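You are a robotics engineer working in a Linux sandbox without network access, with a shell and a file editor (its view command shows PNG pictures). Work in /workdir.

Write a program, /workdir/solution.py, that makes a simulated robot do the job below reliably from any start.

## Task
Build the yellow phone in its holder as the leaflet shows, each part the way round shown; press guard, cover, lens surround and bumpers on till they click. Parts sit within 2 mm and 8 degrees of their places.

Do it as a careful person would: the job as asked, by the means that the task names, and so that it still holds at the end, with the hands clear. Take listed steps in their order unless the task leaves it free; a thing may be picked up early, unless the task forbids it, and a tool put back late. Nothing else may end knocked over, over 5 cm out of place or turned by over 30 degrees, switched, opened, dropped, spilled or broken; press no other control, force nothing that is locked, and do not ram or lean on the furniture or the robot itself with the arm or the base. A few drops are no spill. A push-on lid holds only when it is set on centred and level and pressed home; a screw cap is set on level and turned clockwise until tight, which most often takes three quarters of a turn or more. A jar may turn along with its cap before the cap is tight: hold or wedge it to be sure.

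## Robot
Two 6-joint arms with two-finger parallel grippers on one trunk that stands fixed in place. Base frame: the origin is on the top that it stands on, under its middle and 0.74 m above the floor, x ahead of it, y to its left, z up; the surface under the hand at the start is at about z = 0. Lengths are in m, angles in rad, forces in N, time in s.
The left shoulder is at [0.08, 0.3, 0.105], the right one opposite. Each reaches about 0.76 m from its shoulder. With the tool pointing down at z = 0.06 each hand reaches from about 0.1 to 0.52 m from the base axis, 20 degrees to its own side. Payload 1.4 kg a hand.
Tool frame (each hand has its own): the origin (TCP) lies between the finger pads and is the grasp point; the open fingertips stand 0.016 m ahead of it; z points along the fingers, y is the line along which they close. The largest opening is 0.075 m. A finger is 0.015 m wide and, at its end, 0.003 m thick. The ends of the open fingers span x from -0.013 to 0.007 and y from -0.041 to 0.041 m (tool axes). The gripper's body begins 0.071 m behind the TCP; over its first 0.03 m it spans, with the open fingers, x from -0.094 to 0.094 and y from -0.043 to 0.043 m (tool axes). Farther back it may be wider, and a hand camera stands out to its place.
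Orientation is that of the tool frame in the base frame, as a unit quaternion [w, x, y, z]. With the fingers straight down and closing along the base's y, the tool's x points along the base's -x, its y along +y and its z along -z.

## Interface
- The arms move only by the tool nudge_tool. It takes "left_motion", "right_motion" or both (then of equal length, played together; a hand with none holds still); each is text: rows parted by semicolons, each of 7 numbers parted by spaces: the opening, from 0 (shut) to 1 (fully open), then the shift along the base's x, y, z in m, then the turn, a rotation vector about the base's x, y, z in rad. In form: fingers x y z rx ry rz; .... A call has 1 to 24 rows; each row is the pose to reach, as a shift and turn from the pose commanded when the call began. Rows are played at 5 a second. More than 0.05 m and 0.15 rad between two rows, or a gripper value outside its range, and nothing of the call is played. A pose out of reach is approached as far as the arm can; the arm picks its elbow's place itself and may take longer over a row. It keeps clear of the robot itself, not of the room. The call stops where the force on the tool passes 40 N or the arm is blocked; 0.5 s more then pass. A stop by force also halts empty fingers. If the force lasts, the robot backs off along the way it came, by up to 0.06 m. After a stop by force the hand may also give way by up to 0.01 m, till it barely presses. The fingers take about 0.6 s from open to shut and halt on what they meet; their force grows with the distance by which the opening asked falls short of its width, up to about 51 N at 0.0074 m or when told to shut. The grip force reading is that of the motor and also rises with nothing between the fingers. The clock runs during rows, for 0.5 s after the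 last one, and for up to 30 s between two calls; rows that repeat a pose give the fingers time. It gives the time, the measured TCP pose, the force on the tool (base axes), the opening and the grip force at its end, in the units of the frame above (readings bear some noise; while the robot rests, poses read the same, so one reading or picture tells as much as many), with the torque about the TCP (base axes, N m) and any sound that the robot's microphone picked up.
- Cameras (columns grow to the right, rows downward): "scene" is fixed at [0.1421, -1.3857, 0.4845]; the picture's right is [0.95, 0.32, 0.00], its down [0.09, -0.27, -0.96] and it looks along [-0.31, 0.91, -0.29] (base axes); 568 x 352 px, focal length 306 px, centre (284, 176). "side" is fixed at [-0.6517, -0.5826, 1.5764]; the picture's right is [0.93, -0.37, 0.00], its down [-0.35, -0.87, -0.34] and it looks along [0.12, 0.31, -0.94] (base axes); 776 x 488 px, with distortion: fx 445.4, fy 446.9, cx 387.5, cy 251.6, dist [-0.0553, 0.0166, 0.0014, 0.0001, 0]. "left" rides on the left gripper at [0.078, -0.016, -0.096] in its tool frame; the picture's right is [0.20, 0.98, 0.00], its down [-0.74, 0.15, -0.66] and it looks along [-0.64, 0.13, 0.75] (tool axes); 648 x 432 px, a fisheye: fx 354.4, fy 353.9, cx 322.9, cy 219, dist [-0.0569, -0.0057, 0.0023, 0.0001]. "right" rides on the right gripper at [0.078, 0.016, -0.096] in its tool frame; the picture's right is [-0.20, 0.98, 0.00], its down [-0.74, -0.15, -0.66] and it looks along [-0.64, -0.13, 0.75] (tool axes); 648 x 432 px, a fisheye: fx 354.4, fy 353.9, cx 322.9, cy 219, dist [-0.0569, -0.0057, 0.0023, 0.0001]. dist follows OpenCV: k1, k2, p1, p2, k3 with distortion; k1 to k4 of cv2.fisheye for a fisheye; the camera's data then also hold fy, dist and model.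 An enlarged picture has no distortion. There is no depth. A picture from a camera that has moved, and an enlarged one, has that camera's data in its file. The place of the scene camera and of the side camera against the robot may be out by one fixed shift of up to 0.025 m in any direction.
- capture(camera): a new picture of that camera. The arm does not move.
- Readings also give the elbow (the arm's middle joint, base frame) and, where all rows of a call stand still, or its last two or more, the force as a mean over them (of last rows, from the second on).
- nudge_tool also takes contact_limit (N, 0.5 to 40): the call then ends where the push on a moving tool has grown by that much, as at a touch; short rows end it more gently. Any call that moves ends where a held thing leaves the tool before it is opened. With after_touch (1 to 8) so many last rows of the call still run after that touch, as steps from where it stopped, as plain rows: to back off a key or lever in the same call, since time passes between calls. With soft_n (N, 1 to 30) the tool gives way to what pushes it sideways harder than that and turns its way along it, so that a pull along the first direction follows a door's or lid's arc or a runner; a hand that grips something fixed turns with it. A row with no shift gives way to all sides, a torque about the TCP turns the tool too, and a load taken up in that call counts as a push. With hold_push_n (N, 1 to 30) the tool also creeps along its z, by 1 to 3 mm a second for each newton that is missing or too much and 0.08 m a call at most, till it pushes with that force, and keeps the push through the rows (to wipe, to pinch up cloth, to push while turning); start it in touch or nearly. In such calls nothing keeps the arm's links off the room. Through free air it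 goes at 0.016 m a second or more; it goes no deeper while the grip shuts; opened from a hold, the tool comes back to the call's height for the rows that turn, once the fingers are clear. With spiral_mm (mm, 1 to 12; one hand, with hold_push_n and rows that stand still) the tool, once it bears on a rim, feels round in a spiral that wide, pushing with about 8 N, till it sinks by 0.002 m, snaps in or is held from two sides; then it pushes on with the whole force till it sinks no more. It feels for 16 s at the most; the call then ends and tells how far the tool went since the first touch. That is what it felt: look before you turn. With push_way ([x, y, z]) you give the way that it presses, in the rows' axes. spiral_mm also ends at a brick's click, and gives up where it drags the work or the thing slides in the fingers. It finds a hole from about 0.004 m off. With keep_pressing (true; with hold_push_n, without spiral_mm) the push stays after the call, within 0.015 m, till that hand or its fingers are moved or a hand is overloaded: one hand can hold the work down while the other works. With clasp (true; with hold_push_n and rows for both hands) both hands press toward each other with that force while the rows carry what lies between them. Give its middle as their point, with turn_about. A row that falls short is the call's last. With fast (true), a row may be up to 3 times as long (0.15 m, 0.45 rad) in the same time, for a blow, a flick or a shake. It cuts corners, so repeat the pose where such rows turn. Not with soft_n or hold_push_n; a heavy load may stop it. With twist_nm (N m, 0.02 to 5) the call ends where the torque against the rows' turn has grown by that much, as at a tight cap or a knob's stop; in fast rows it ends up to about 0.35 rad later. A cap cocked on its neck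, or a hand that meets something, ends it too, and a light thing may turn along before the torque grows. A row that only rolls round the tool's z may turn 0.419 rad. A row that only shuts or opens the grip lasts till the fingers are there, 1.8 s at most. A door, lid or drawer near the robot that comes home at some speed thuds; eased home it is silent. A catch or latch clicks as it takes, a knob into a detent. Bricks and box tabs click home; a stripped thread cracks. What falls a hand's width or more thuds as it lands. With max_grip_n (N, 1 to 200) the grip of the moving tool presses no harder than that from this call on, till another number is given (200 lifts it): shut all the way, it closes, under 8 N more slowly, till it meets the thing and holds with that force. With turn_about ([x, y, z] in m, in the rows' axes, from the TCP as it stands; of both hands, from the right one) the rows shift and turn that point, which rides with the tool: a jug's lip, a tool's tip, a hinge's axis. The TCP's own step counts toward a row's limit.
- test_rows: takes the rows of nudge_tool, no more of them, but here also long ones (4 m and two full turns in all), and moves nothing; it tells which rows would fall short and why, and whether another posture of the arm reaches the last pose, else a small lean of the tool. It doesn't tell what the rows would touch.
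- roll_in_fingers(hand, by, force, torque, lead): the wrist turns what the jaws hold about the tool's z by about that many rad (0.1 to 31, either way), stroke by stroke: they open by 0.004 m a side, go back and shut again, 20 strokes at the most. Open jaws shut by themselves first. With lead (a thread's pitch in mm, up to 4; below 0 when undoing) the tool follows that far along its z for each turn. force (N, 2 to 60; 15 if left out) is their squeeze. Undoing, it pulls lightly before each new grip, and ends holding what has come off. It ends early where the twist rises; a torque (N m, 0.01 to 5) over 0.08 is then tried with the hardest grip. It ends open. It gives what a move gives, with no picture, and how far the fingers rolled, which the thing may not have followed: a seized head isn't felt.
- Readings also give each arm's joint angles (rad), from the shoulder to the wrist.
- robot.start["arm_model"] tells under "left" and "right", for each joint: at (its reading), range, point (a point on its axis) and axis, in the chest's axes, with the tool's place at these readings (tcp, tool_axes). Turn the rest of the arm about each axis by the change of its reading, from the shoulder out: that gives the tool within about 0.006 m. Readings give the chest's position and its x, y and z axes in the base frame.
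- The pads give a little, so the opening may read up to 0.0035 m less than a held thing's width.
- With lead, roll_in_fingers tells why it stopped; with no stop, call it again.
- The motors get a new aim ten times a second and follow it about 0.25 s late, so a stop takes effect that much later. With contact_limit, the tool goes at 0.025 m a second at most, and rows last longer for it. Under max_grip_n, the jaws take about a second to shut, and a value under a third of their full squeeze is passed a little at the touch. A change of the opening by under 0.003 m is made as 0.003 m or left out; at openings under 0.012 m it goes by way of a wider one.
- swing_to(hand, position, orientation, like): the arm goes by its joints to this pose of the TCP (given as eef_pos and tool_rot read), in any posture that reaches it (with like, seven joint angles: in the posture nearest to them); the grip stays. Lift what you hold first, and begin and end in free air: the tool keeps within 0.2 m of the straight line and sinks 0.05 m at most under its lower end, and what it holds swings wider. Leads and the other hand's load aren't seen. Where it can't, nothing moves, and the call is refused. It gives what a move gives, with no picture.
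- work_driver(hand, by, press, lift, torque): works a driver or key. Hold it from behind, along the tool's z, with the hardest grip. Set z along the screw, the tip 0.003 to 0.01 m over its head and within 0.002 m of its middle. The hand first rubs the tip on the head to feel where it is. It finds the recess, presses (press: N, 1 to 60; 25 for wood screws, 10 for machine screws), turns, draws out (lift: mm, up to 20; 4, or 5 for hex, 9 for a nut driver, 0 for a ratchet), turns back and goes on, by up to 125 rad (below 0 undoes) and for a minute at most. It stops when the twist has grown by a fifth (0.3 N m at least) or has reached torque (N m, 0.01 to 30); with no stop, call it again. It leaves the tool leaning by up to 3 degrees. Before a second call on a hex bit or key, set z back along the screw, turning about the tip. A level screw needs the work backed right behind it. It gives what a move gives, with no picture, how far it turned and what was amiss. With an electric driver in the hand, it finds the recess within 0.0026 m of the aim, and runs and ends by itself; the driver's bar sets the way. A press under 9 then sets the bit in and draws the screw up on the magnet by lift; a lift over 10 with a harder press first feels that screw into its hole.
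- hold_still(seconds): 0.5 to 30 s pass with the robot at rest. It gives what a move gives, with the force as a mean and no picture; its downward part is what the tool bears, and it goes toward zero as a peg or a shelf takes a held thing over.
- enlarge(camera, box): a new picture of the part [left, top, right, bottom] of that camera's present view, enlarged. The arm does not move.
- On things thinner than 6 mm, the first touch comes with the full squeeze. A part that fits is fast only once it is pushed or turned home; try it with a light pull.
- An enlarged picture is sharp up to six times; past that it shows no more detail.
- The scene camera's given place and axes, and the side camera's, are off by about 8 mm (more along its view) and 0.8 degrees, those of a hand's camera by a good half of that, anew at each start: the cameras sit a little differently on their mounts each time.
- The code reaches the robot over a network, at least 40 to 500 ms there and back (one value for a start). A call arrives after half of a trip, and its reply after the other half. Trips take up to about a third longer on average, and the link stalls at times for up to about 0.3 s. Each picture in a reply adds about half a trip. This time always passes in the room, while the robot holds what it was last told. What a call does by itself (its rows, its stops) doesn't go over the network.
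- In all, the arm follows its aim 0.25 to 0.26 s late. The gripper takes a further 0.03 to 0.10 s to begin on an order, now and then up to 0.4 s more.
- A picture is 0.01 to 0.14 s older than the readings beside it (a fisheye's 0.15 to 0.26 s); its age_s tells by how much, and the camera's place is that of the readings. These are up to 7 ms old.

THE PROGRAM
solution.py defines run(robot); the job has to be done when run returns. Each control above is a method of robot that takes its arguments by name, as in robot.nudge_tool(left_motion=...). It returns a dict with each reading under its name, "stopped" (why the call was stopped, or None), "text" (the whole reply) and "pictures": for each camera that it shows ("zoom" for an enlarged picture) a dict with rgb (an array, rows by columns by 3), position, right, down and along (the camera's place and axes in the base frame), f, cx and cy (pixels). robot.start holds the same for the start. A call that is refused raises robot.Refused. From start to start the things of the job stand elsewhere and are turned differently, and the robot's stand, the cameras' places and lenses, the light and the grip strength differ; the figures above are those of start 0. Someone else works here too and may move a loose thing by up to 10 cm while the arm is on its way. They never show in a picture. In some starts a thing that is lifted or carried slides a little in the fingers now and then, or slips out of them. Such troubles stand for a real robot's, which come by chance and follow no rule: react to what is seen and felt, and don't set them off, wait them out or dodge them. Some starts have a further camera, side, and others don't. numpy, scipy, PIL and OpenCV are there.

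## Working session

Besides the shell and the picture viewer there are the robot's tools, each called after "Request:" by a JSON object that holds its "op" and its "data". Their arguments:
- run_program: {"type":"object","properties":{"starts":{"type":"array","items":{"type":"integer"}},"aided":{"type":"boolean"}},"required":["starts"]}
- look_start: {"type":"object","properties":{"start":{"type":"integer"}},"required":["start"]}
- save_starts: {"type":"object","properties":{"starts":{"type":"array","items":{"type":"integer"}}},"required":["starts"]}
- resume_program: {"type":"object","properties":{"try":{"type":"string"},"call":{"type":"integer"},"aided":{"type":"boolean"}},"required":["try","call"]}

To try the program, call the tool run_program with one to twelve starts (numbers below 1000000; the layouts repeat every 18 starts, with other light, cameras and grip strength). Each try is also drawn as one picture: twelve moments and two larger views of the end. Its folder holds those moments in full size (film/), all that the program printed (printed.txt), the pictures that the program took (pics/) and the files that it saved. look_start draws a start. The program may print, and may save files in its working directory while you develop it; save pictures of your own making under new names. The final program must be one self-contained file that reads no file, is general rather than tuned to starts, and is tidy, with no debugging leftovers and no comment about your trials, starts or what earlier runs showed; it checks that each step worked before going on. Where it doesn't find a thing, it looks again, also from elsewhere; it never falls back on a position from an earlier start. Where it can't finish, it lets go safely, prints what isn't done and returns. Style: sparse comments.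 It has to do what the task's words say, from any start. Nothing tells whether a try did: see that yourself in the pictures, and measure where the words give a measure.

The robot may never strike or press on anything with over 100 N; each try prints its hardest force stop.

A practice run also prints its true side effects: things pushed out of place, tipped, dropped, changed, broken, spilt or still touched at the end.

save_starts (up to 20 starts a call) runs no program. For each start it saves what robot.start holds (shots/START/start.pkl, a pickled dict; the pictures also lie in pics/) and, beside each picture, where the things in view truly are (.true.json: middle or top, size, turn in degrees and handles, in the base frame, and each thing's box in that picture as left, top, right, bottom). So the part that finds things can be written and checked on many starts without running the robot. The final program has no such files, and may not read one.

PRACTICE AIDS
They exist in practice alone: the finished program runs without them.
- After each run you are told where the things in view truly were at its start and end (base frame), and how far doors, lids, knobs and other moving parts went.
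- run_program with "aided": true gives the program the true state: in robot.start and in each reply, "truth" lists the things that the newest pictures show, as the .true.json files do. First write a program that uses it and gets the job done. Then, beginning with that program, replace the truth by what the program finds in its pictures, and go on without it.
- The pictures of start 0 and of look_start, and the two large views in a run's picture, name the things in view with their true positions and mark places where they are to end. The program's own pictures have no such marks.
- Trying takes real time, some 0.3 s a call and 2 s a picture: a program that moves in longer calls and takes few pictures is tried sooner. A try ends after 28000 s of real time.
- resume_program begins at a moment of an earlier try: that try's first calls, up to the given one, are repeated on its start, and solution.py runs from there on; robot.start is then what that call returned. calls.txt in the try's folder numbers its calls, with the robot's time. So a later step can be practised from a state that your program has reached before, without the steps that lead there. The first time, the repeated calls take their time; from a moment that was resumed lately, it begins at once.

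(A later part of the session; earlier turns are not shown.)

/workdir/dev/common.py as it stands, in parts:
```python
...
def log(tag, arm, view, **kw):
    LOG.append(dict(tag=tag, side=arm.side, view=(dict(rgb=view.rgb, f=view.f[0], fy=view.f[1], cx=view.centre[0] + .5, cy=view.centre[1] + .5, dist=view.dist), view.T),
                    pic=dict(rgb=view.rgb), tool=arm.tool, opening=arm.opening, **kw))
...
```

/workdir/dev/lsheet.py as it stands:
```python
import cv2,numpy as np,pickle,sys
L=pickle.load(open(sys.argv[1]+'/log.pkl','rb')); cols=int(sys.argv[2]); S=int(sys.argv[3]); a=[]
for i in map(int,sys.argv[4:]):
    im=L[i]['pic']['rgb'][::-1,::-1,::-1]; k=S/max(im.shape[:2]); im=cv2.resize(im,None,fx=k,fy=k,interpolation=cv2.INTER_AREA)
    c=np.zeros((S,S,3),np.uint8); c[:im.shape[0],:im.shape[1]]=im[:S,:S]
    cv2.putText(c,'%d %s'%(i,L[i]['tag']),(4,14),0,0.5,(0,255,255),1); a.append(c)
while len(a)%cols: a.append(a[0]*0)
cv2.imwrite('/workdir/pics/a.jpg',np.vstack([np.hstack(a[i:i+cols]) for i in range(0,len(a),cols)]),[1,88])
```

Request:
{"op": "run_program", "data": {"starts": [1,4], "aided": true}}

```text
start 1: the program crashed; ended at 633 s after 442 calls; force stops 0; side effects: none; picture: runs/014_start1/film.png
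truly, at the start (base frame, m): large camera module middle [0.4, 0.332, 0.004], turned -129.0 degrees; blue camera module middle [0.272, 0.146, 0.013], turned -177.0 degrees; selfie camera module middle [0.282, 0.287, 0.012], turned -56.0 degrees; black loudspeaker middle [0.28, -0.092, 0.013], turned 127.0 degrees; green port board middle [0.265, -0.13, 0.018], turned -90.0 degrees; green logic board middle [0.35, 0.175, 0.018], turned -90.0 degrees; orange-banded battery middle [0.405, -0.108, 0.013], turned 104.0 degrees; white board guard middle [0.35, 0.245, 0.018], turned -90.0 degrees; ribbed back cover middle [0.38, 0.04, 0.019], turned -90.0 degrees; silver lens surround middle [0.365, -0.175, 0.018], turned -90.0 degrees; yellow polishing cloth middle [0.358, -0.389, 0.016], its own corners [[0.353, -0.392, 0.001], [0.312, -0.481, 0.002], [0.373, -0.497, 0.009], [0.438, -0.272, 0.003]], 36% lying open; purple screen cloth middle [0.367, 0.508, 0.014], its own corners [[0.26, 0.552, 0.009], [0.276, 0.529, 0.001], [0.446, 0.484, 0.001], [0.441, 0.59, 0.001]], 36% lying open; blue work board middle [0.28, 0.04, 0.009], turned -90.0 degrees; yellow phone frame middle [0.27, 0.04, 0.016], turned -90.0 degrees; phone building leaflet middle [0.555, 0.034, 0.133], turned -90.0 degrees
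truly, at the end (base frame, m): blue camera module middle [0.261, 0.097, 0.017], turned 90.0 degrees; red earpiece middle [0.248, 0.097, 0.016], turned 90.0 degrees; vibration motor middle [0.251, -0.013, 0.016], turned -90.0 degrees; black loudspeaker middle [0.289, -0.013, 0.017], turned 90.0 degrees; green port board middle [0.27, -0.013, 0.015], turned -90.0 degrees; green logic board middle [0.271, 0.074, 0.015], turned -90.0 degrees; orange-banded battery middle [0.27, 0.03, 0.017], turned -90.0 degrees; white board guard middle [0.27, 0.074, 0.02], turned -89.0 degrees; ribbed back cover middle [0.27, 0.04, 0.026], turned -89.0 degrees; silver lens surround middle [0.269, 0.097, 0.029], turned -89.0 degrees; orange corner bumper middle [0.292, 0.1, 0.029], turned -29.0 degrees; orange corner bumper middle [0.121, -0.247, 0.003], turned 46.0 degrees; orange corner bumper middle [0.106, -0.174, 0.003], turned -102.0 degrees; orange corner bumper middle [0.148, -0.171, 0.012], turned -109.0 degrees; yellow polishing cloth middle [0.358, -0.389, 0.016], its own corners [[0.353, -0.392, 0.001], [0.312, -0.481, 0.002], [0.373, -0.497, 0.009], [0.438, -0.272, 0.003]], 36% lying open; yellow phone frame middle [0.27, 0.04, 0.016], turned -90.0 degrees
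Traceback (most recent call last):
  File "solution.py", line 1179, in run
    place(bench, part, grasp, goal, pick(bench, part, grasp))
                                    ~~~~^^^^^^^^^^^^^^^^^^^^
  File "solution.py", line 1088, in pick
    arm.travel(shifted(grasp.tool, 45 * Z), max(grasp.opening, 40))
    ~~~~~~~~~~^^^^^^^^^^^^^^^^^^^^^^^^^^^^^^^^^^^^^^^^^^^^^^^^^^^^^
  File "solution.py", line 615, in travel
    raise Trouble(f'the {self.side} hand did not get to {T[:3, 3].round()}')
<run_path>.Trouble: the left hand did not get to [-148. -289.   49.]

start 4: the program crashed; ended at 653 s after 452 calls; force stops 0; side effects: none; picture: runs/014_start4/film.png
truly, at the start (base frame, m): large camera module middle [0.449, 0.305, 0.004], turned -44.0 degrees; blue camera module middle [0.404, 0.347, 0.004], turned -132.0 degrees; selfie camera module middle [0.503, 0.114, 0.003], turned -163.0 degrees; red earpiece middle [0.275, 0.21, 0.012], turned -16.0 degrees; black loudspeaker middle [0.302, -0.083, 0.013], turned 175.0 degrees; green port board middle [0.315, -0.13, 0.018], turned -90.0 degrees; green logic board middle [0.4, 0.175, 0.018], turned -90.0 degrees; orange-banded battery middle [0.469, -0.08, 0.013], turned 163.0 degrees; white board guard middle [0.4, 0.245, 0.018], turned -90.0 degrees; ribbed back cover middle [0.43, 0.04, 0.019], turned -90.0 degrees; silver lens surround middle [0.415, -0.175, 0.018], turned -90.0 degrees; yellow polishing cloth middle [0.408, -0.389, 0.016], its own corners [[0.403, -0.392, 0.001], [0.362, -0.481, 0.002], [0.423, -0.497, 0.009], [0.488, -0.272, 0.003]], 36% lying open; purple screen cloth middle [0.417, 0.508, 0.014], its own corners [[0.31, 0.552, 0.009], [0.326, 0.529, 0.001],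 [0.496, 0.484, 0.001], [0.491, 0.59, 0.001]], 36% lying open; yellow phone frame middle [0.32, 0.04, 0.016], turned -90.0 degrees; blue work board middle [0.33, 0.04, 0.009], turned -90.0 degrees; phone building leaflet middle [0.627, 0.023, 0.133], turned -91.0 degrees
truly, at the end (base frame, m): large camera module middle [0.259, -0.497, 0.008], turned 74.0 degrees; blue camera module middle [0.262, -0.485, 0.011], turned -18.0 degrees; selfie camera module middle [0.255, -0.512, 0.007], turned 73.0 degrees; red earpiece middle [0.267, -0.469, 0.007], turned 164.0 degrees; vibration motor middle [0.16, -0.44, 0.007], turned 163.0 degrees; black loudspeaker middle [0.149, -0.477, 0.008], turned 163.0 degrees; green port board middle [0.154, -0.458, 0.006], turned 164.0 degrees; green logic board middle [0.239, -0.484, 0.006], turned 163.0 degrees; orange-banded battery middle [0.196, -0.471, 0.008], turned 163.0 degrees; white board guard middle [0.239, -0.484, 0.011], turned 165.0 degrees; ribbed back cover middle [0.32, 0.043, 0.012], turned -91.0 degrees; silver lens surround middle [0.317, 0.095, 0.015], turned -90.0 degrees; orange corner bumper middle [0.096, 0.02, 0.003], turned 23.0 degrees; orange corner bumper middle [0.34, 0.098, 0.017], turned -85.0 degrees; orange corner bumper middle [0.155, -0.232, 0.003], turned 123.0 degrees; orange corner bumper middle [0.228, -0.094, 0.012], turned -47.0 degrees
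Traceback (most recent call last):
  File "solution.py", line 1179, in run
    place(bench, part, grasp, goal, pick(bench, part, grasp))
                                    ~~~~^^^^^^^^^^^^^^^^^^^^
  File "solution.py", line 1088, in pick
    arm.travel(shifted(grasp.tool, 45 * Z), max(grasp.opening, 40))
    ~~~~~~~~~~^^^^^^^^^^^^^^^^^^^^^^^^^^^^^^^^^^^^^^^^^^^^^^^^^^^^^
  File "solution.py", line 615, in travel
    raise Trouble(f'the {self.side} hand did not get to {T[:3, 3].round()}')
<run_path>.Trouble: the left hand did not get to [-165. -274.   49.]
```

```bash
cd /workdir && grep -n -A400 "=====" runs/014_start1/trace.txt | cut -d- -f2- | cut -c1-170 | sed -n 1,62p
```

```text
0.   0.2] tilt 8.103207010757184e-05 25.0 35.0
55.6 l 8 rows  at [ 77.99 135.21  60.93] off [ 2.01 -0.21  0.33] [-0.07  0.28  0.17] F [-0.9 -0.4 -0.1] op 39.9 gf 0.1  
56.6 l 2 rows  at [ 79.72 134.61  35.23] off [ 0.28  0.37 -0.97] [-0.01  0.44  0.06] F [ 0.4 -0.1  0.3] op 39.9 gf 0.1  
  rig 0.73 251 [0.56 0.48 0.52] [-0.33  0.07 -0.05] sd [0.07 0.11 0.12]
  part 0.76 224 [0.14 0.16 0.  ] [-0.    0.03 -0.08]
58.0 l 3 rows  at [ 80.19 134.94  21.7 ] off [-0.05  0.23 -1.48] [0.27 0.24 0.02] F [-0.5 -0.2  0.6] op 35.0 gf 0.0  
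61.0 l 12 rows  at [ 79.74 135.18  15.89] off [ 0.4  -0.    0.29] [ 0.14 -0.14  0.02] F [ 0.1 -0.4 -0.6] op 35.0 gf 0.0  
  rig 0.74 164 [ 0.27  0.41 -0.08] [-0.05 -0.03  0.1 ] sd [0.08 0.08 0.17]
  part 0.80 240 [-0.06  0.09  0.01] [0.   0.02 0.02]
  miss [ 0.08 -0.34  0.4 ] [ 0.19 -0.08 -0.05]
64.1 l 12 rows  at [ 78.91 135.83  15.31] off [ 1.17 -0.55  0.88] [ 0.15 -0.19 -0.06] F [-0.3 -1.2 -0.3] op 35.0 gf 0.1  
  rig 0.75 161 [-0.06 -0.25 -0.38] [ 0.01 -0.01 -0.01] sd [0.08 0.09 0.17]
  part 0.82 249 [-0.02  0.06  0.01] [0.   0.03 0.1 ]
  miss [ 1.22 -0.27  1.28] [ 0.14 -0.15  0.05]
67.3 l 12 rows  at [ 79.58 135.34  15.63] off [ 0.48 -0.02  0.58] [ 0.19 -0.04  0.04] F [0.  0.  0.1] op 35.0 gf 0.0  
  rig 0.75 166 [0.24 0.5  0.09] [ 0.   -0.01  0.05] sd [0.08 0.09 0.17]
  part 0.83 249 [-0.02 -0.03  0.01] [ 0.    0.03 -0.02]
  miss [ 0.24 -0.57  0.5 ] [ 0.18 -0.01 -0.02]
68.6 l 2 rows  at [ 79.49 135.74  15.81] off [0.81 0.08 0.48] [ 0.15 -0.15  0.04] F [-1.   0.5 -0.6] op 23.8 gf 54.2  
69.6 l 2 rows  at [ 79.49 135.74  15.81] off [0.81 0.08 0.48] [ 0.15 -0.15  0.04] F [ 0.5 -0.1 -0.8] op 23.8 gf 54.2  
  held 23.8 25.0
71.0 l 4 rows  at [ 78.11 136.33  48.03] off [ 1.36 -0.57  2.76] [-0.11 -0.32  0.  ] F [-1.6  0.4 -1.2] op 23.8 gf 53.7  
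72.6 l 5 rows  at [-2.   34.29 50.56] off [1.43 0.13 2.53] [-0.12 -0.07  0.36] F [-0.8  1.5 -0.8] op 23.8 gf 54.4  
73.5 l 2 rows  at [-0.86 34.32 27.2 ] off [ 0.29  0.11 -0.09] [0.19 0.12 0.18] F [-1.3  1.2 -0.5] op 23.8 gf 54.4  
  rig 0.86 118 [ 0.17  0.32 -0.02] [ 0.09 -0.05  0.04] sd [0.36 0.38 0.75]
  in hand 0.75 198 [-0.54  0.08 -0.13] [-1.64 -0.59  1.04] G [-1.1   0.08 -0.34]
  mouth 3.8999999999999986 drop 4.7962473680142566
77.1 l 14 rows  at [ 0.73 33.48 21.42] off [-1.82  0.8  -2.07] [0.15 0.75 0.17] F [ 0.1 -0.1  1.6] op 23.8 gf 54.1  
  rig 0.98 129 [ 0.54  0.57 -0.15] [-0.    0.02  0.08] sd [0.18 0.16 0.34]
  in hand 0.77 214 [ 0.04  0.02 -0.01] [-0.43  0.24  0.09] G [-1.06  0.1  -0.35]
  miss [-2.33  0.25 -2.02] [-0.28  0.47  0.17]
80.7 l 14 rows  at [-0.53 34.74 19.55] off [-0.52 -0.46 -0.27] [-0.16  0.16  0.07] F [-0.2 -0.7 -0.2] op 23.8 gf 54.1  
  rig 0.99 139 [-0.13 -0.24  0.03] [ 0.05 -0.02 -0.08] sd [0.19 0.15 0.32]
  in hand 0.74 208 [ 0.   -0.03 -0.03] [-0.39 -0.07 -0.04] G [-1.06  0.07 -0.38]
  miss [-0.4  -0.17 -0.35] [-0.6   0.24  0.1 ]
84.2 l 14 rows  at [-1.1  35.37 18.87] off [ 0.06 -1.06  0.38] [-0.38  0.07  0.18] F [ 0.9 -0.4 -0.3] op 23.8 gf 54.3  
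  rig 0.99 135 [-0.14 -0.02 -0.13] [ 0.02 -0.   -0.02] sd [0.19 0.15 0.32]
  in hand 0.72 207 [-0.01 -0.04 -0.01] [-0.3   0.13 -0.07] G [-1.07  0.04 -0.39]
  miss [ 0.17 -0.98  0.48] [-0.7  -0.06  0.12]
88.7 l 18 rows  at [-1.17 34.43 18.5 ] off [ 0.11 -0.1  -2.75] [-0.01  0.34  0.2 ] F [ 0.6 -0.3  1. ] op 23.8 gf 54.3  
  rig 0.98 136 [0.39 0.42 0.27] [-0.02  0.01  0.06] sd [0.2  0.15 0.32]
  in hand 0.81 228 [-0.    0.01 -0.  ] [-0.26  0.   -0.  ] G [-1.08  0.05 -0.39]
  down at [0.3  0.51 5.85] [ 0.25 -0.32 -0.13] tips 18.770062600621653
89.8 l 2 rows  at [-1.07 34.75 18.87] off [ 0.02 -0.43 -0.55] [-0.25  0.32  0.26] F [-0.2  1.2  0.1] op 23.8 gf 53.4  
91.0 l 2 rows  at [-0.74 33.1  19.06] off [-0.35  1.23 -0.76] [0.33 0.22 0.14] F [0.  0.7 0.1] op 28.7 gf 0.1  
92.2 l 3 rows  at [-2.08 34.27 30.35] off [ 1.35 -1.15  2.69] [-0.29 -0.36  0.  ] F [ 0.4 -0.3 -0.2] op 28.7 gf 0.1  
93.4 l 2 rows  at [-2.05 33.93 31.05] off [ 1.32 -0.82  1.99] [-0.22 -0.27 -0.11] F [-0.8  0.4  0.1] op 54.6 gf 0.0  
  rig 0.93 164 [ 0.07 -0.43 -0.17] [ 0.01  0.   -0.03] sd [0.14 0.15 0.3 ]
  RESULT logic board 0.78 [-0.44 -0.29  0.4 ] [-0.12  0.83 -0.29]
94.3 l 1 rows  at [-2.83 34.18 58.83] off [ 0.85 -0.67  2.04] [-0.14 -0.17  0.11] F [-1.4  0.9 -1.3] op 54.6 gf 0.1  
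05 12.0 22.0
95.7 l 3 rows  at [  2.09 103.94  54.64] off [-0.11  2.03  1.11] [-0.09 -0.41 -0.05] F [ 0.9 -0.5  0.9] op 39.5 gf 0.2  
96.7 l 2 rows  at [  2.05 104.04  30.22] off [-0.06  1.93 -1.44] [ 0.12 -0.06  0.18] F [-1.   0.3  0.6] op 39.5 gf 0.0  
  rig 0.70 291 [0.4  0.61 0.78] [-0.1   0.31  0.14] sd [0.06 0.06 0.13]
  part 0.83 139 [ 0.   -0.06 -0.  ] [ 0.   -0.01 -0.67]
98.1 l 3 rows  at [  2.81 105.52  16.49] off [-0.82  0.42 -1.67] [ 0.28  0.31 -0.05] F [-0.9  0.6  0.7] op 21.7 gf 0.0  
101.1 l 12 rows  at [  2.17 105.56  11.02] off [-0.18  0.39 -0.2 ] [0.2  0.16 0.06] F [-0.3  0.6  0.2] op 21.7 gf 0.0  
  rig 0.81 192 [-0.05 -0.21 -0.57] [ 0.06  0.09 -0.05] sd [0.1  0.05 0.13]
  part 0.64 112 [-0.08 -0.03  0.  ] [-0.  -0.   2.2]
  miss [-0.2   0.57  0.35] [0.13 0.07 2.31]
104.3 l 12 rows  at [  1.78 106.08  10.84] off [ 0.15 -0.16 -0.03] [0.14 0.07 0.18] F [0.2 0.  0.8] op 21.7 gf 0.0  
  rig 0.80 196 [0.21 0.13 0.31] [ 0.01  0.05 -0.01] sd [0.1  0.05 0.14]
```

```bash
cd /workdir && for s in 1 4; do echo S$s; grep -E "=====|held|down at|RESULT|mouth" runs/014_start$s/trace.txt | cut -c1-130; done
```

```text
S1
===== logic board left cost 3.1 drop 3.7 tips [ 0.  -0.   0.2] tilt 8.103207010757184e-05 25.0 35.0
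  held 23.8 25.0
  mouth 3.8999999999999986 drop 4.7962473680142566
  down at [0.3  0.51 5.85] [ 0.25 -0.32 -0.13] tips 18.770062600621653
  RESULT logic board 0.78 [-0.44 -0.29  0.4 ] [-0.12  0.83 -0.29]
===== blue camera left cost 0.7 drop 2.1 tips [0.  0.  1.8] tilt 8.103207010757184e-05 12.0 22.0
  held 10.9 12.0
  mouth 3.8999999999999986 drop 1.823658111790877
  down at [ 1.13 -0.77  2.47] [ 0.13 -0.55  0.05] tips 17.919741316096022
  RESULT blue camera 0.74 [-0.08  0.2  -0.65] [-0.19 -1.64  0.14]
===== large camera left cost 1.4 drop 3.0 tips [-0.   0.   3.4] tilt 8.103207010757184e-05 15.0 25.0
  held 13.6 15.0
  mouth 3.8999999999999986 drop 3.0333138514609885
  down at [-0.11 -0.78  1.49] [-0.14 -0.15 -0.1 ] tips 18.21408386178745
  RESULT large camera 0.84 [0.51 0.56 0.41] [-1.99 -1.92  0.4 ]
===== earpiece left cost 4.7 drop 6.1 tips [0.   0.   4.15] tilt 8.103207010757184e-05 10.0 20.0
  held 8.8 10.0
  mouth 3.8999999999999986 drop 6.4014971339824065
  down at [ 0.15 -0.3   4.8 ] [0.3  0.03 0.1 ] tips 22.198752534472654
  RESULT earpiece 0.41 [-0.23  0.11  0.13] [-1.55  3.49 -0.73]
===== selfie camera left cost 2.5 drop 3.7 tips [-0.    2.    3.75] tilt 8.103207010757184e-05 10.0 20.0
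  held 8.8 10.0
  mouth 3.8999999999999986 drop 3.874068446665021
  down at [-0.19 -0.69  3.04] [-0.12  0.18  0.13] tips 20.12708304659653
  RESULT selfie camera 0.77 [ 0.08  0.03 -0.12] [ 1.17 -0.4  -0.37]
===== port board right cost 3.2 drop 3.9 tips [ 0.   -0.    0.05] tilt 8.103207010757184e-05 16.0 26.0
  held 14.3 16.0
  mouth 3.8999999999999986 drop 4.136137386567416
  down at [0.16 0.66 4.77] [ 0.47  0.16 -0.08] tips 17.888432354280365
  RESULT port board 0.67 [ 0.33 -0.64 -0.03] [ 2.48 -0.49  0.26]
===== loudspeaker right cost 3.3 drop 4.5 tips [0.  0.  5.7] tilt 8.103207010757184e-05 16.4 26.4
  held 15.4 16.4
  mouth 3.8999999999999986 drop 4.8960083906840275
  down at [0.39 0.42 3.78] [-1.54 -0.28  0.36] tips 22.74767537330928
  RESULT loudspeaker 0.82 [ 0.17  0.13 -0.37] [ 0.51 -2.24 -0.92]
===== vibration motor left cost 1.6 drop 2.4 tips [0.   0.   1.55] tilt 8.103207010757184e-05 9.0 19.0
  held 7.7 9.0
  mouth 3.8999999999999986 drop 2.4203782886306016
  down at [ 0.27 -0.07  3.27] [-0.14 -0.27  0.12] tips 18.16675075937482
  RESULT vibration motor 0.63 [ 0.31  0.04 -0.26] [ 0.89  0.84 -0.11]
===== guard left cost 1.7 drop 0.5 tips [-2.  -0.   2.1] tilt 8.103207010757184e-05 28.1 38.1
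  held 26.9 28.1
  mouth 0.0 drop 0
  down at [ 0.36 -0.16  0.82] [-0.72 -0.21  0.11] tips 20.476578776231875
  RESULT guard 0.89 [0.12 0.1  0.72] [-0.08 -0.32  0.02]
===== battery right cost 1.8 drop 2.8 tips [0.  0.  4.6] tilt 8.103207010757184e-05 60.0 70.0
  held 58.8 60.0
  mouth 3.8999999999999986 drop 1.858828432572519
  down at [0.6  0.34 3.02] [ 0.34 -0.13 -0.14] tips 21.984406072241782
  RESULT battery 0.75 [-0.47  0.3  -0.11] [ 0.43 -2.84 -0.12]
===== cover left cost 1.6 drop 0.7 tips [0.  0.  1.1] tilt 8.103207010757184e-05 59.4 69.4
  held 58.1 59.4
  mouth 1.8000000000000007 drop 1.494638954361175
  down at [-0.02 -0.13  2.41] [-0.12 -0.21 -0.02] tips 24.66886399956252
  RESULT cover 0.80 [-0.34  0.52  1.09] [-0.02 -1.62 -0.07]
===== lens surround right cost 0.9 drop 0.4 tips [ 0.   -0.    0.45] tilt 8.00000000040758 33.9 43.9
  held 32.5 33.9
  mouth 2.0 drop 1.1043490808354939
  down at [0.5  2.   3.12] [ 0.86 -0.11  0.23] tips 28.07409111886482
  RESULT lens surround 0.57 [1.13 1.01 0.14] [ 0.97  0.83 -0.55]
===== bumper left cost 0.9 drop 0.0 tips [0.   0.   1.15] tilt 8.103207010757184e-05 10.45 20.45
  held 5.6 10.45
  mouth 2.0 drop 0
  down at [-0.28 -0.2   1.81] [-0.15 -0.73 -0.15] tips 27.75595275770154
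  RESULT bumper 0.71 [ 0.56 -0.    1.33] [ 0.53 -1.15  0.01]
===== bumper left cost 3.0 drop 0.0 tips [-1.73  1.    3.55] tilt 24.00000000008507 10.45 20.45
S4
===== logic board left cost 3.1 drop 3.7 tips [ 0.  -0.   0.2] tilt 8.103207010757184e-05 25.0 35.0
  held 23.7 25.0
  mouth 3.8999999999999986 drop 4.131231947003252
  down at [ 0.45 -1.27  5.07] [-0.34 -0.07 -0.04] tips 18.31782305094915
  RESULT logic board 0.73 [-0.05  0.04  0.42] [0.16 0.54 0.28]
===== blue camera left cost 0.7 drop 2.1 tips [ 0.  -0.   1.8] tilt 8.103207010757184e-05 12.0 22.0
  held 10.7 12.0
  mouth 3.8999999999999986 drop 2.7978996669288687
  down at [ 0.72 -0.54  5.75] [-0.4  -0.44 -0.21] tips 20.180600791875868
  RESULT blue camera 0.37 [ 0.45  0.28 -0.21] [ 2.39 -1.74 -0.39]
===== large camera left cost 1.8 drop 3.0 tips [4.  0.  3.4] tilt 8.103207010757184e-05 15.0 25.0
  held 13.799999999999999 15.0
  mouth 3.8999999999999986 drop 3.1476376072404406
  down at [ 0.21 -0.32  1.67] [ 0.47 -0.08 -0.05] tips 18.146704948842235
  RESULT large camera 0.56 [ 0.99 -0.23 -0.24] [-3.7  -5.76 -0.08]
===== earpiece left cost 4.7 drop 6.1 tips [0.   0.   4.15] tilt 8.103207010757184e-05 10.0 20.0
  held 8.6 10.0
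  mouth 3.8999999999999986 drop 6.4054600723665445
  down at [ 0.16 -0.36  5.  ] [ 0.02  0.15 -0.16] tips 22.36439434490457
  RESULT earpiece 0.67 [-0.71 -0.13 -0.01] [-0.98  1.08  0.21]
===== selfie camera left cost 3.9 drop 4.5 tips [0.   0.   3.75] tilt 8.000000000404425 10.0 20.0
  held 8.6 10.0
  mouth 3.8999999999999986 drop 4.426940486576903
  down at [-0.23 -0.11  2.8 ] [0.02 0.37 0.1 ] tips 21.24468530532318
  RESULT selfie camera 0.59 [-0.09 -0.22 -0.3 ] [1.01 0.78 1.  ]
===== port board right cost 3.2 drop 3.9 tips [ 0.   -0.    0.05] tilt 8.103207010757184e-05 16.0 26.0
  held 14.8 16.0
  mouth 3.8999999999999986 drop 4.31198171710952
  down at [0.36 0.05 5.44] [ 0.84 -0.35  0.32] tips 18.314395975274422
  RESULT port board 0.80 [-0.13  0.43 -1.09] [1.75 0.8  0.53]
===== loudspeaker right cost 3.3 drop 4.5 tips [ 0.  -0.   5.7] tilt 8.103207010757184e-05 16.4 26.4
  held 15.299999999999999 16.4
  mouth 3.8999999999999986 drop 5.251383263482829
  down at [-0.    0.26  3.49] [-0.36 -0.13 -0.19] tips 21.93961376005966
  RESULT loudspeaker 0.57 [ 0.53  0.09 -0.28] [ 0.38 -4.    0.82]
===== vibration motor left cost 1.3 drop 2.6 tips [ 0.   -0.    2.35] tilt 8.103207010757184e-05 16.0 26.0
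  held 14.8 16.0
  mouth 3.8999999999999986 drop 4.866373136852346
  down at [ 0.75 -0.39  3.58] [-0.04 -0.05  0.12] tips 19.17482655050053
  RESULT vibration motor 0.69 [-0.14  0.01  0.17] [-3.74 -0.02 -1.34]
===== guard left cost 1.7 drop 0.5 tips [-2.  -0.   2.1] tilt 8.103207010757184e-05 28.1 38.1
  held 26.8 28.1
  mouth 0.0 drop 1.4762937052928784
  down at [ 0.28 -0.24  2.05] [ 0.04 -0.25  0.14] tips 21.00044790933845
  RESULT guard 0.89 [-0.07 -0.3   1.24] [-0.16 -0.25  0.11]
===== battery right cost 3.7 drop 4.8 tips [0.  2.  6.2] tilt 8.000000000404578 54.6 64.6
  held 53.3 54.6
  mouth 3.8999999999999986 drop 4.443571702428731
  down at [ 0.42 -0.18  3.68] [ 0.4  -0.01  0.09] tips 23.47499063820173
  RESULT battery 0.58 [ 0.27  0.3  -0.09] [-1.38  0.1   0.1 ]
===== cover left cost 2.1 drop 1.0 tips [0.  0.  1.6] tilt 8.00000000040758 59.4 69.4
  held 58.0 59.4
  mouth 1.8000000000000007 drop 1.8044446275713781
  down at [-1.19 -0.54 -1.14] [-0.05  0.46  0.01] tips 21.445814810380952
  RESULT cover 0.38 [-0.69 -0.04  1.13] [ 0.17  0.49 -0.77]
===== lens surround right cost 1.3 drop 0.5 tips [ 2.   -0.    1.05] tilt 16.000000000199456 18.8 28.8
  held 17.4 18.8
  mouth 2.0 drop 1.489357337527835
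  down at [-0.45  0.21 -0.82] [ 0.12 -0.22  0.15] tips 24.24298210812332
  RESULT lens surround 0.19 [-0.38  0.05 -0.46] [-1.8   2.07 -1.29]
===== bumper left cost 2.4 drop 0.0 tips [1.73 1.   1.95] tilt 8.00000000039898 10.45 20.45
  held 5.7 10.45
  mouth 2.0 drop 0
  down at [-0.86  0.33 -2.85] [-0.11  0.15 -0.09] tips 28.50608984858154
  RESULT bumper 0.06 [0.15 0.11 0.08] [0.11 0.12 0.02]
===== bumper left cost 2.8 drop 0.0 tips [1.   1.73 3.55] tilt 24.000000000074103 10.45 20.45
```

```bash
cd /workdir && python3 - <<'E'
import pickle
for s in (1,4):
    L=pickle.load(open(f'runs/014_start{s}/log.pkl','rb'))
    print(' '.join('%d:%s'%(i,l['kind'][:4]) for i,l in enumerate(L) if l['tag']=='over'))
E
grep -A45 "===== battery" runs/014_start4/trace.txt | cut -c1-200 | sed -n 26,46p; grep -E "press |lick|sound" runs/014_start1/trace.txt | cut -c1-420 | head -14; python3 dev/lsheet.py runs/014_start4 4 440 53 54 57 58 59 60 63 64 
```

```text
0:logi 6:blue 12:larg 18:earp 24:self 30:port 36:loud 42:vibr 48:guar 55:batt 61:cove 68:lens 75:bump
0:logi 6:blue 12:larg 18:earp 24:self 30:port 36:loud 42:vibr 48:guar 55:batt 61:cove 68:lens 75:bump
  rig 0.77 264 [ 0.18 -0.25 -0.19] [-0.01 -0.07 -0.02] sd [0.04 0.04 0.07]
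  in hand 0.95 242 [ 0.05 -0.   -0.07] [ 0.11 -0.02 -0.  ] G [2.92 0.09 6.15]
  miss [0.15 0.99 1.67] [ 0.3  -0.    0.07]
450.2 r 14 rows  at [-0.   -8.83 24.81] off [0.1  0.3  0.94] [0.07 0.16 0.08] F [ 0.  -0.3 -0.2] op 53.3 gf 58.2  
  rig 0.75 259 [0.13 0.01 0.06] [-0.13  0.02  0.03] sd [0.04 0.04 0.07]
  in hand 0.75 202 [ 0.03 -0.06 -0.01] [-0.08 -0.03 -0.01] G [2.96 0.03 6.14]
  miss [-0.1   0.38  0.85] [0.17 0.06 0.01]
453.7 r 14 rows  at [-0.41 -8.97 23.69] off [0.46 0.5  2.1 ] [ 0.31 -0.04 -0.09] F [-0.2  1.6 -0.5] op 53.3 gf 57.6  
  rig 0.77 267 [ 0.35  0.12 -0.15] [ 0.03 -0.01 -0.08] sd [0.04 0.04 0.07]
  in hand 0.88 227 [ 0.   -0.01 -0.01] [-0.03 -0.03 -0.02] G [2.96 0.02 6.13]
  miss [0.08 0.43 2.16] [ 0.24 -0.05 -0.05]
458.1 r 18 rows  at [ 0.12 -8.29 23.31] off [-0.08 -0.15 -1.1 ] [0.01 0.11 0.01] F [ 0.6 -0.6  0.1] op 53.3 gf 57.6  
  rig 0.76 263 [ 0.26 -0.18  0.16] [ 0.06 -0.05  0.01] sd [0.04 0.04 0.07]
  in hand 0.77 188 [ 0.17 -0.05 -0.  ] [-0.16 -0.35 -0.06] G [ 3.13 -0.03  6.12]
  down at [ 0.42 -0.18  3.68] [ 0.4  -0.01  0.09] tips 23.47499063820173
459.2 r 2 rows  at [ 0.38 -8.47 23.47] off [-0.47  0.22 -0.59] [-0.4   0.03 -0.09] F [-0.6  0.3 -0.4] op 53.3 gf 57.9  
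460.2 r 2 rows  at [ 0.53 -8.7  23.57] off [-0.62  0.47 -0.68] [-0.35  0.01 -0.04] F [ 0.2 -1.3 -1. ] op 54.6 gf 0.2  
461.4 r 3 rows  at [-0.33 -8.21 30.92] off [ 0.85 -0.55  6.72] [ 0.29 -0.28 -0.24] F [ 2.1  1.7 -1.8] op 54.6 gf 0.1  
467.1 r 2 rows  at [-0.19 -8.22 31.12] off [ 0.71 -0.55  6.52] [ 0.27 -0.2  -0.23] F [ 0.4  1.3 -0.4] op 55.1 gf 0.0  
  rig 0.24 91 [ 1.49 -0.71 -0.88] [-0.06 -0.03 -0.  ] sd [0.09 0.24 0.36]
  RESULT battery 0.58 [ 0.27  0.3  -0.09] [-1.38  0.1   0.1 ]
  press 1 None 65 | right_grasp_force: 0.1 | right_joint angles: [-0.585, -0.038, 0.0, 1.744, 1.435, 1.571, 0.01] | right_elbow: [0.0679, -0.3061, 0.3691] | left joints allow a turn about the tool's z of: [2.967, -1.222] | chest position: [0.0001, -0.0, 0.1051] | chest axes: [[1.0, 0.0, 0.0], [0.0, 1.0, 0.0], [0.0, 0.0, 1.0]]
  press 3 None 65 | right_grasp_force: 0.1 | right_joint angles: [-0.585, -0.038, 0.0, 1.744, 1.435, 1.571, 0.01] | right_elbow: [0.0679, -0.3061, 0.3691] | left joints allow a turn about the tool's z of: [2.967, -1.222] | chest position: [0.0001, -0.0, 0.1051] | chest axes: [[1.0, 0.0, 0.0], [0.0, 1.0, 0.0], [0.0, 0.0, 1.0]]
  press 6 None t_grasp_force: 0.0 | right_joint angles: [-0.585, -0.038, 0.0, 1.744, 1.435, 1.571, 0.01] | right_elbow: [0.0679, -0.3061, 0.3691] | left joints allow a turn about the tool's z of: [2.967, -1.222] | chest position: [0.0001, -0.0, 0.1051] | chest axes: [[1.0, 0.0, 0.0001], [0.0, 1.0, 0.0], [-0.0001, 0.0, 1.0]]
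  press 10 None t_grasp_force: 0.0 | right_joint angles: [-0.585, -0.038, 0.0, 1.744, 1.435, 1.571, 0.01] | right_elbow: [0.0679, -0.3061, 0.3691] | left joints allow a turn about the tool's z of: [2.967, -1.222] | chest position: [0.0001, -0.0, 0.1051] | chest axes: [[1.0, 0.0, 0.0001], [0.0, 1.0, 0.0], [-0.0001, 0.0, 1.0]]
  press 15 None t_grasp_force: 0.0 | right_joint angles: [-0.585, -0.038, 0.0, 1.744, 1.436, 1.571, 0.01] | right_elbow: [0.0679, -0.3061, 0.3691] | left joints allow a turn about the tool's z of: [2.967, -1.222] | chest position: [0.0001, -0.0, 0.1051] | chest axes: [[1.0, 0.0, 0.0001], [0.0, 1.0, 0.0], [-0.0001, 0.0, 1.0]]
  press 1 None 0.0749 | right_grasp_force: 0.1 | right_joint angles: [-0.59, -0.04, 0.0, 1.742, 1.436, 1.566, 0.009] | right_elbow: [0.068, -0.305, 0.369] | left joints allow a turn about the tool's z of: [1.396, -2.793] | chest position: [0.0001, -0.0, 0.1051] | chest axes: [[1.0, 0.0, 0.0], [0.0, 1.0, 0.0], [0.0, 0.0, 1.0]]
  press 3 None 0.0749 | right_grasp_force: 0.1 | right_joint angles: [-0.59, -0.04, 0.0, 1.742, 1.436, 1.566, 0.009] | right_elbow: [0.068, -0.305, 0.369] | left joints allow a turn about the tool's z of: [1.396, -2.793] | chest position: [0.0001, -0.0, 0.1051] | chest axes: [[1.0, 0.0, 0.0], [0.0, 1.0, 0.0], [0.0, 0.0, 1.0]]
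  press 6 None 0.0749 | right_grasp_force: 0.1 | right_joint angles: [-0.59, -0.04, 0.0, 1.742, 1.436, 1.566, 0.009] | right_elbow: [0.068, -0.305, 0.369] | left joints allow a turn about the tool's z of: [1.396, -2.793] | chest position: [0.0001, -0.0, 0.1051] | chest axes: [[1.0, 0.0, 0.0], [0.0, 1.0, 0.0], [0.0, 0.0, 1.0]]
  press 10 None right_grasp_force: 0.0 | right_joint angles: [-0.59, -0.04, 0.0, 1.742, 1.436, 1.566, 0.009] | right_elbow: [0.068, -0.305, 0.369] | left joints allow a turn about the tool's z of: [1.396, -2.793] | chest position: [0.0001, -0.0, 0.1051] | chest axes: [[1.0, 0.0, 0.0001], [0.0, 1.0, 0.0], [-0.0001, 0.0, 1.0]]
  press 15 None right_grasp_force: 0.1 | right_joint angles: [-0.59, -0.04, 0.0, 1.742, 1.436, 1.566, 0.009] | right_elbow: [0.068, -0.305, 0.369] | left joints allow a turn about the tool's z of: [1.396, -2.793] | chest position: [0.0001, -0.0, 0.1051] | chest axes: [[1.0, 0.0, 0.0001], [0.0, 1.0, 0.0], [-0.0001, 0.0, 1.0]]
  press 1 None 0.0 | right_grasp_force: 36.5 | right_joint angles: [1.129, 0.639, 0.0, 1.26, 1.005, 1.489, -0.435] | right_elbow: [0.1362, -0.14, 0.3171] | right joints allow a turn about the tool's z of: [2.618, -1.571] | chest position: [0.0001, -0.0, 0.1051] | chest axes: [[1.0, 0.0, 0.0], [0.0, 1.0, 0.0], [0.0, 0.0, 1.0]]
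  press 3 None .0 | right_grasp_force: 37.6 | right_joint angles: [1.129, 0.637, 0.0, 1.262, 1.002, 1.489, -0.435] | right_elbow: [0.1362, -0.14, 0.3171] | right joints allow a turn about the tool's z of: [2.618, -1.571] | chest position: [0.0001, -0.0, 0.1051] | chest axes: [[1.0, 0.0, 0.0], [0.0, 1.0, 0.0], [0.0, 0.0, 1.0]]
  press 6 None 0 | right_grasp_force: 37.6 | right_joint angles: [1.129, 0.635, 0.0, 1.267, 0.995, 1.489, -0.435] | right_elbow: [0.1348, -0.1402, 0.318] | right joints allow a turn about the tool's z of: [2.618, -1.571] | chest position: [0.0001, -0.0, 0.1051] | chest axes: [[1.0, 0.0, 0.0], [0.0, 1.0, 0.0], [0.0, 0.0, 1.0]]
  press 10 None _grasp_force: 37.4 | right_joint angles: [1.129, 0.632, 0.0, 1.274, 0.988, 1.489, -0.435] | right_elbow: [0.135, -0.1411, 0.3179] | right joints allow a turn about the tool's z of: [2.618, -1.571] | chest position: [0.0001, -0.0, 0.1051] | chest axes: [[1.0, 0.0, 0.0001], [0.0, 1.0, 0.0], [-0.0001, 0.0, 1.0]]
```

View /workdir/pics/a.jpg

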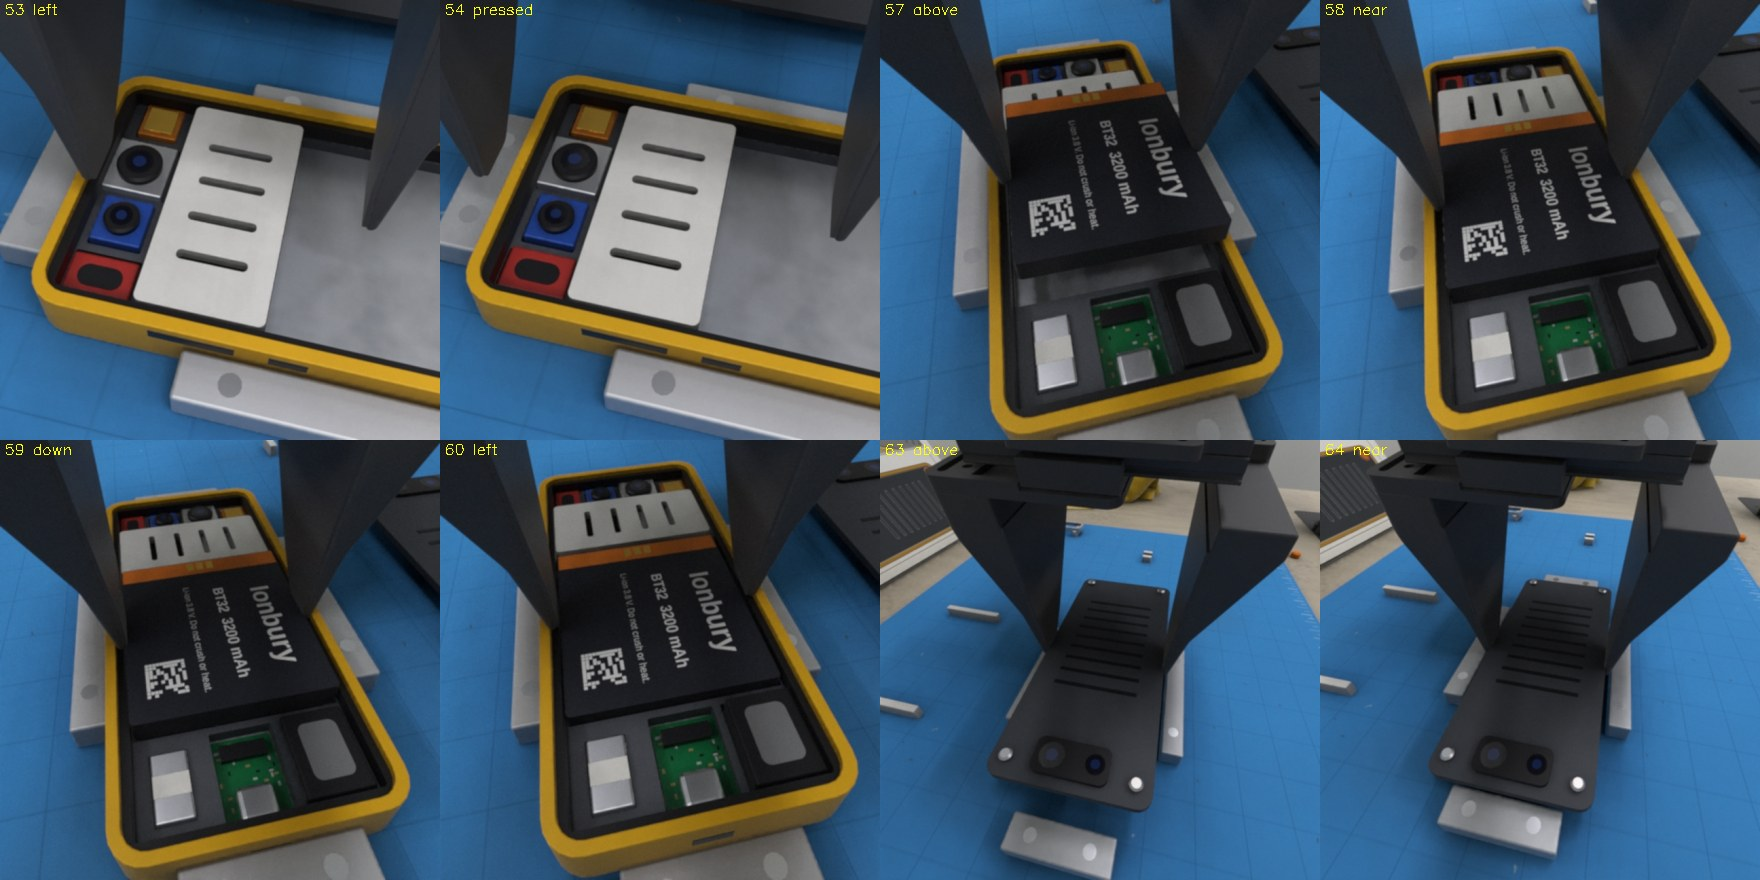

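```bash
cd /workdir && grep -E -B1 "  press " runs/014_start1/trace.txt | grep rows | cut -c1-220;  grep -E "\['" runs/014_start?/trace.txt | cut -c1-260 | head; python3 dev/lsheet.py runs/014_start1 4 440 65 66 67 72 73 74 76 79; python3 -c "
import pickle
r=pickle.load(open('shots/0/start.pkl','rb')); print(r.keys())"
```

```text
401.7 l 7 rows  at [ 0.1 33.5 22.8] off [-0.09  0.9  -3.08] [0.27 0.27 0.28] F [0.2 1.1 1.4] op 0.0 gf 42.0  
403.1 l 4 rows  at [ 0.22 33.31 22.61] off [-0.22  1.1  -4.89] [0.47 0.32 0.28] F [ 1.3 -0.3  3.5] op 0.0 gf 42.0  
404.5 l 4 rows  at [ 0.52 33.18 22.42] off [-0.51  1.22 -7.71] [0.55 0.4  0.28] F [ 1.8 -0.7  4.9] op 0.0 gf 41.9  
406.1 l 5 rows  at [ 0.28 32.82 22.21] off [ -0.27   1.58 -11.54] [0.68 0.29 0.26] F [ 1.7 -1.   8.1] op 0.0 gf 41.6  
407.7 l 5 rows  at [ 0.01 32.41 21.92] off [  0.02   1.97 -16.27] [0.76 0.38 0.26] F [ 2.1 -1.3 10.7] op 0.0 gf 41.7  
503.1 l 7 rows  at [ 0.2  -0.3  26.47] off [-0.2   0.29 -2.75] [ 0.18  0.13 -0.  ] F [-0.1  0.2  0.9] op 0.0 gf 42.4  
504.4 l 4 rows  at [ 0.2  -0.4  26.38] off [-0.19  0.38 -4.66] [ 0.27  0.2  -0.11] F [0.5 0.  1.5] op 0.0 gf 41.5  
505.8 l 4 rows  at [ 0.32 -0.51 26.1 ] off [-0.31  0.49 -7.38] [ 0.41  0.3  -0.11] F [ 1.  -1.2  5.5] op 0.0 gf 41.5  
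507.4 l 5 rows  at [ 0.66 -0.51 26.01] off [ -0.64   0.47 -11.3 ] [ 0.34  0.4  -0.11] F [ 1.6 -1.4  7.3] op 0.0 gf 41.0  
509.1 l 5 rows  at [ 0.7  -0.45 25.75] off [ -0.67   0.4  -16.02] [0.53 0.61 0.01] F [-0.2 -1.5 10. ] op 0.0 gf 42.2  
560.0 r 7 rows  at [-1.06 47.46 30.66] off [ 1.12 -0.32 -3.48] [ 0.1  -0.19  0.2 ] F [0.2 3.1 3.2] op 0.0 gf 36.5  
561.4 r 4 rows  at [-0.97 47.54 30.4 ] off [ 1.03 -0.4  -5.28] [-0.06 -0.12  0.2 ] F [1.  2.8 4.3] op 0.0 gf 37.6  
562.8 r 4 rows  at [-0.98 47.55 29.63] off [ 1.04 -0.41 -7.59] [-0.27 -0.02  0.2 ] F [1.3 2.1 6.1] op 0.0 gf 37.6  
564.3 r 5 rows  at [-0.95 47.77 29.18] off [  1.02  -0.6  -11.21] [-0.42  0.05  0.2 ] F [1.7 2.1 7.6] op 0.0 gf 37.4  
565.9 r 5 rows  at [-0.91 48.01 28.78] off [  1.01  -0.83 -15.94] [-0.74  0.29  0.22] F [1.3 0.9 8.5] op 0.0 gf 37.5  
617.7 l 7 rows  at [24.2  59.19 33.67] off [-0.59  0.79 -5.  ] [0.22 0.33 0.  ] F [0.2 0.7 3.4] op 0.0 gf 40.9  
619.0 l 4 rows  at [24.4  59.29 33.47] off [-0.79  0.69 -6.81] [ 0.22  0.33 -0.11] F [0.7 0.  3.4] op 0.0 gf 40.4  
620.4 l 4 rows  at [24.23 59.05 33.26] off [-0.61  0.91 -9.63] [0.22 0.33 0.  ] F [ 1.5 -0.5  7.3] op 0.0 gf 41.3  
622.0 l 5 rows  at [24.09 59.03 32.87] off [ -0.46   0.93 -13.25] [ 0.38  0.36 -0.12] F [ 1.9 -1.2 10.1] op 0.0 gf 40.9  
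623.6 l 5 rows  at [23.78 58.5  31.78] off [ -0.15   1.45 -17.19] [ 0.54  0.38 -0.13] F [ 1.9 -1.1 11.2] op 0.0 gf 41.2  ['heard: snap']
runs/014_start1/trace.txt:623.6 l 5 rows  at [23.78 58.5  31.78] off [ -0.15   1.45 -17.19] [ 0.54  0.38 -0.13] F [ 1.9 -1.1 11.2] op 0.0 gf 41.2  ['heard: snap']
runs/014_start1/trace.txt:631.2 l 2 rows  at [-129.99 -276.98   51.79] off [-18.17 -11.88  -2.99] [-1.13 -0.16 -3.22] F [ 2.3 -5.   1.6] op 39.5 gf 0.1 BROKEN ['left hand out of reach, approached as far as the arm can: row 1 (row 1: the arm would meet the othe
runs/014_start1/trace.txt:632.0 l 2 rows  at [-129.97 -277.03   51.29] off [-18.2  -11.81  -2.48] [-1.08 -0.1  -3.24] F [ 0.   2.7 -0.6] op 39.5 gf 0.2 BROKEN ['left hand out of reach, approached as far as the arm can: row 1 (row 1: the arm would meet the othe
runs/014_start1/trace.txt:632.7 l 2 rows  at [-129.97 -277.03   51.29] off [-18.2  -11.81  -2.48] [-1.08 -0.1  -3.24] F [ 1.3  1.6 -1. ] op 39.5 gf 0.0 BROKEN ['left hand out of reach, approached as far as the arm can: row 1 (row 1: the arm would meet the othe
runs/014_start4/trace.txt:509.4 l 18 rows  at [-1.19 -0.12 21.45] off [1.17 0.56 1.03] [ 0.03 -0.37 -0.01] F [-0.4  0.1 -1.2] op 58.0 gf 58.2  ['heard: thud, thud']
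runs/014_start4/trace.txt:650.2 l 18 rows  at [-150.61 -263.81   51.2 ] off [-14.42 -10.49  -2.36] [-1.05 -1.42 -4.42] F [-1.4  4.3 -1. ] op 39.8 gf 0.0 BROKEN ['left hand out of reach, approached as far as the arm can: row 17 (row 17: the arm would meet the o
runs/014_start4/trace.txt:651.0 l 2 rows  at [-159.87 -270.9    48.3 ] off [-5.08 -3.15  0.35] [-0.25 -0.54 -1.22] F [ 0.4 -4.   1.5] op 39.8 gf 0.0 BROKEN ['left hand out of reach, approached as far as the arm can: row 1 (row 1: the arm would meet the other a
runs/014_start4/trace.txt:651.7 l 2 rows  at [-159.57 -270.83   48.12] off [-5.38 -3.25  0.55] [-0.35 -0.61 -1.32] F [-0.5  1.5 -0.2] op 39.8 gf 0.0 BROKEN ['left hand out of reach, approached as far as the arm can: row 1 (row 1: the arm would meet the other a
runs/014_start4/trace.txt:652.5 l 2 rows  at [-159.57 -270.83   48.12] off [-5.38 -3.25  0.55] [-0.35 -0.61 -1.32] F [-0.3  0.7  0.3] op 39.8 gf 0.1 BROKEN ['left hand out of reach, approached as far as the arm can: row 1 (row 1: the arm would meet the other a
dict_keys(['stopped', 'text', 'clock', 'left_eef_pos', 'left_tool_rot', 'left_ft_force', 'left_torque', 'left_opening', 'left_grasp_force', 'left_joint angles', 'left_elbow', 'right_eef_pos', 'right_tool_rot', 'right_ft_force', 'right_torque', 'right_opening', 'right_grasp_force', 'right_joint angles', 'right_elbow', 'chest position', 'chest axes', 'pictures', 'arm_model'])
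```

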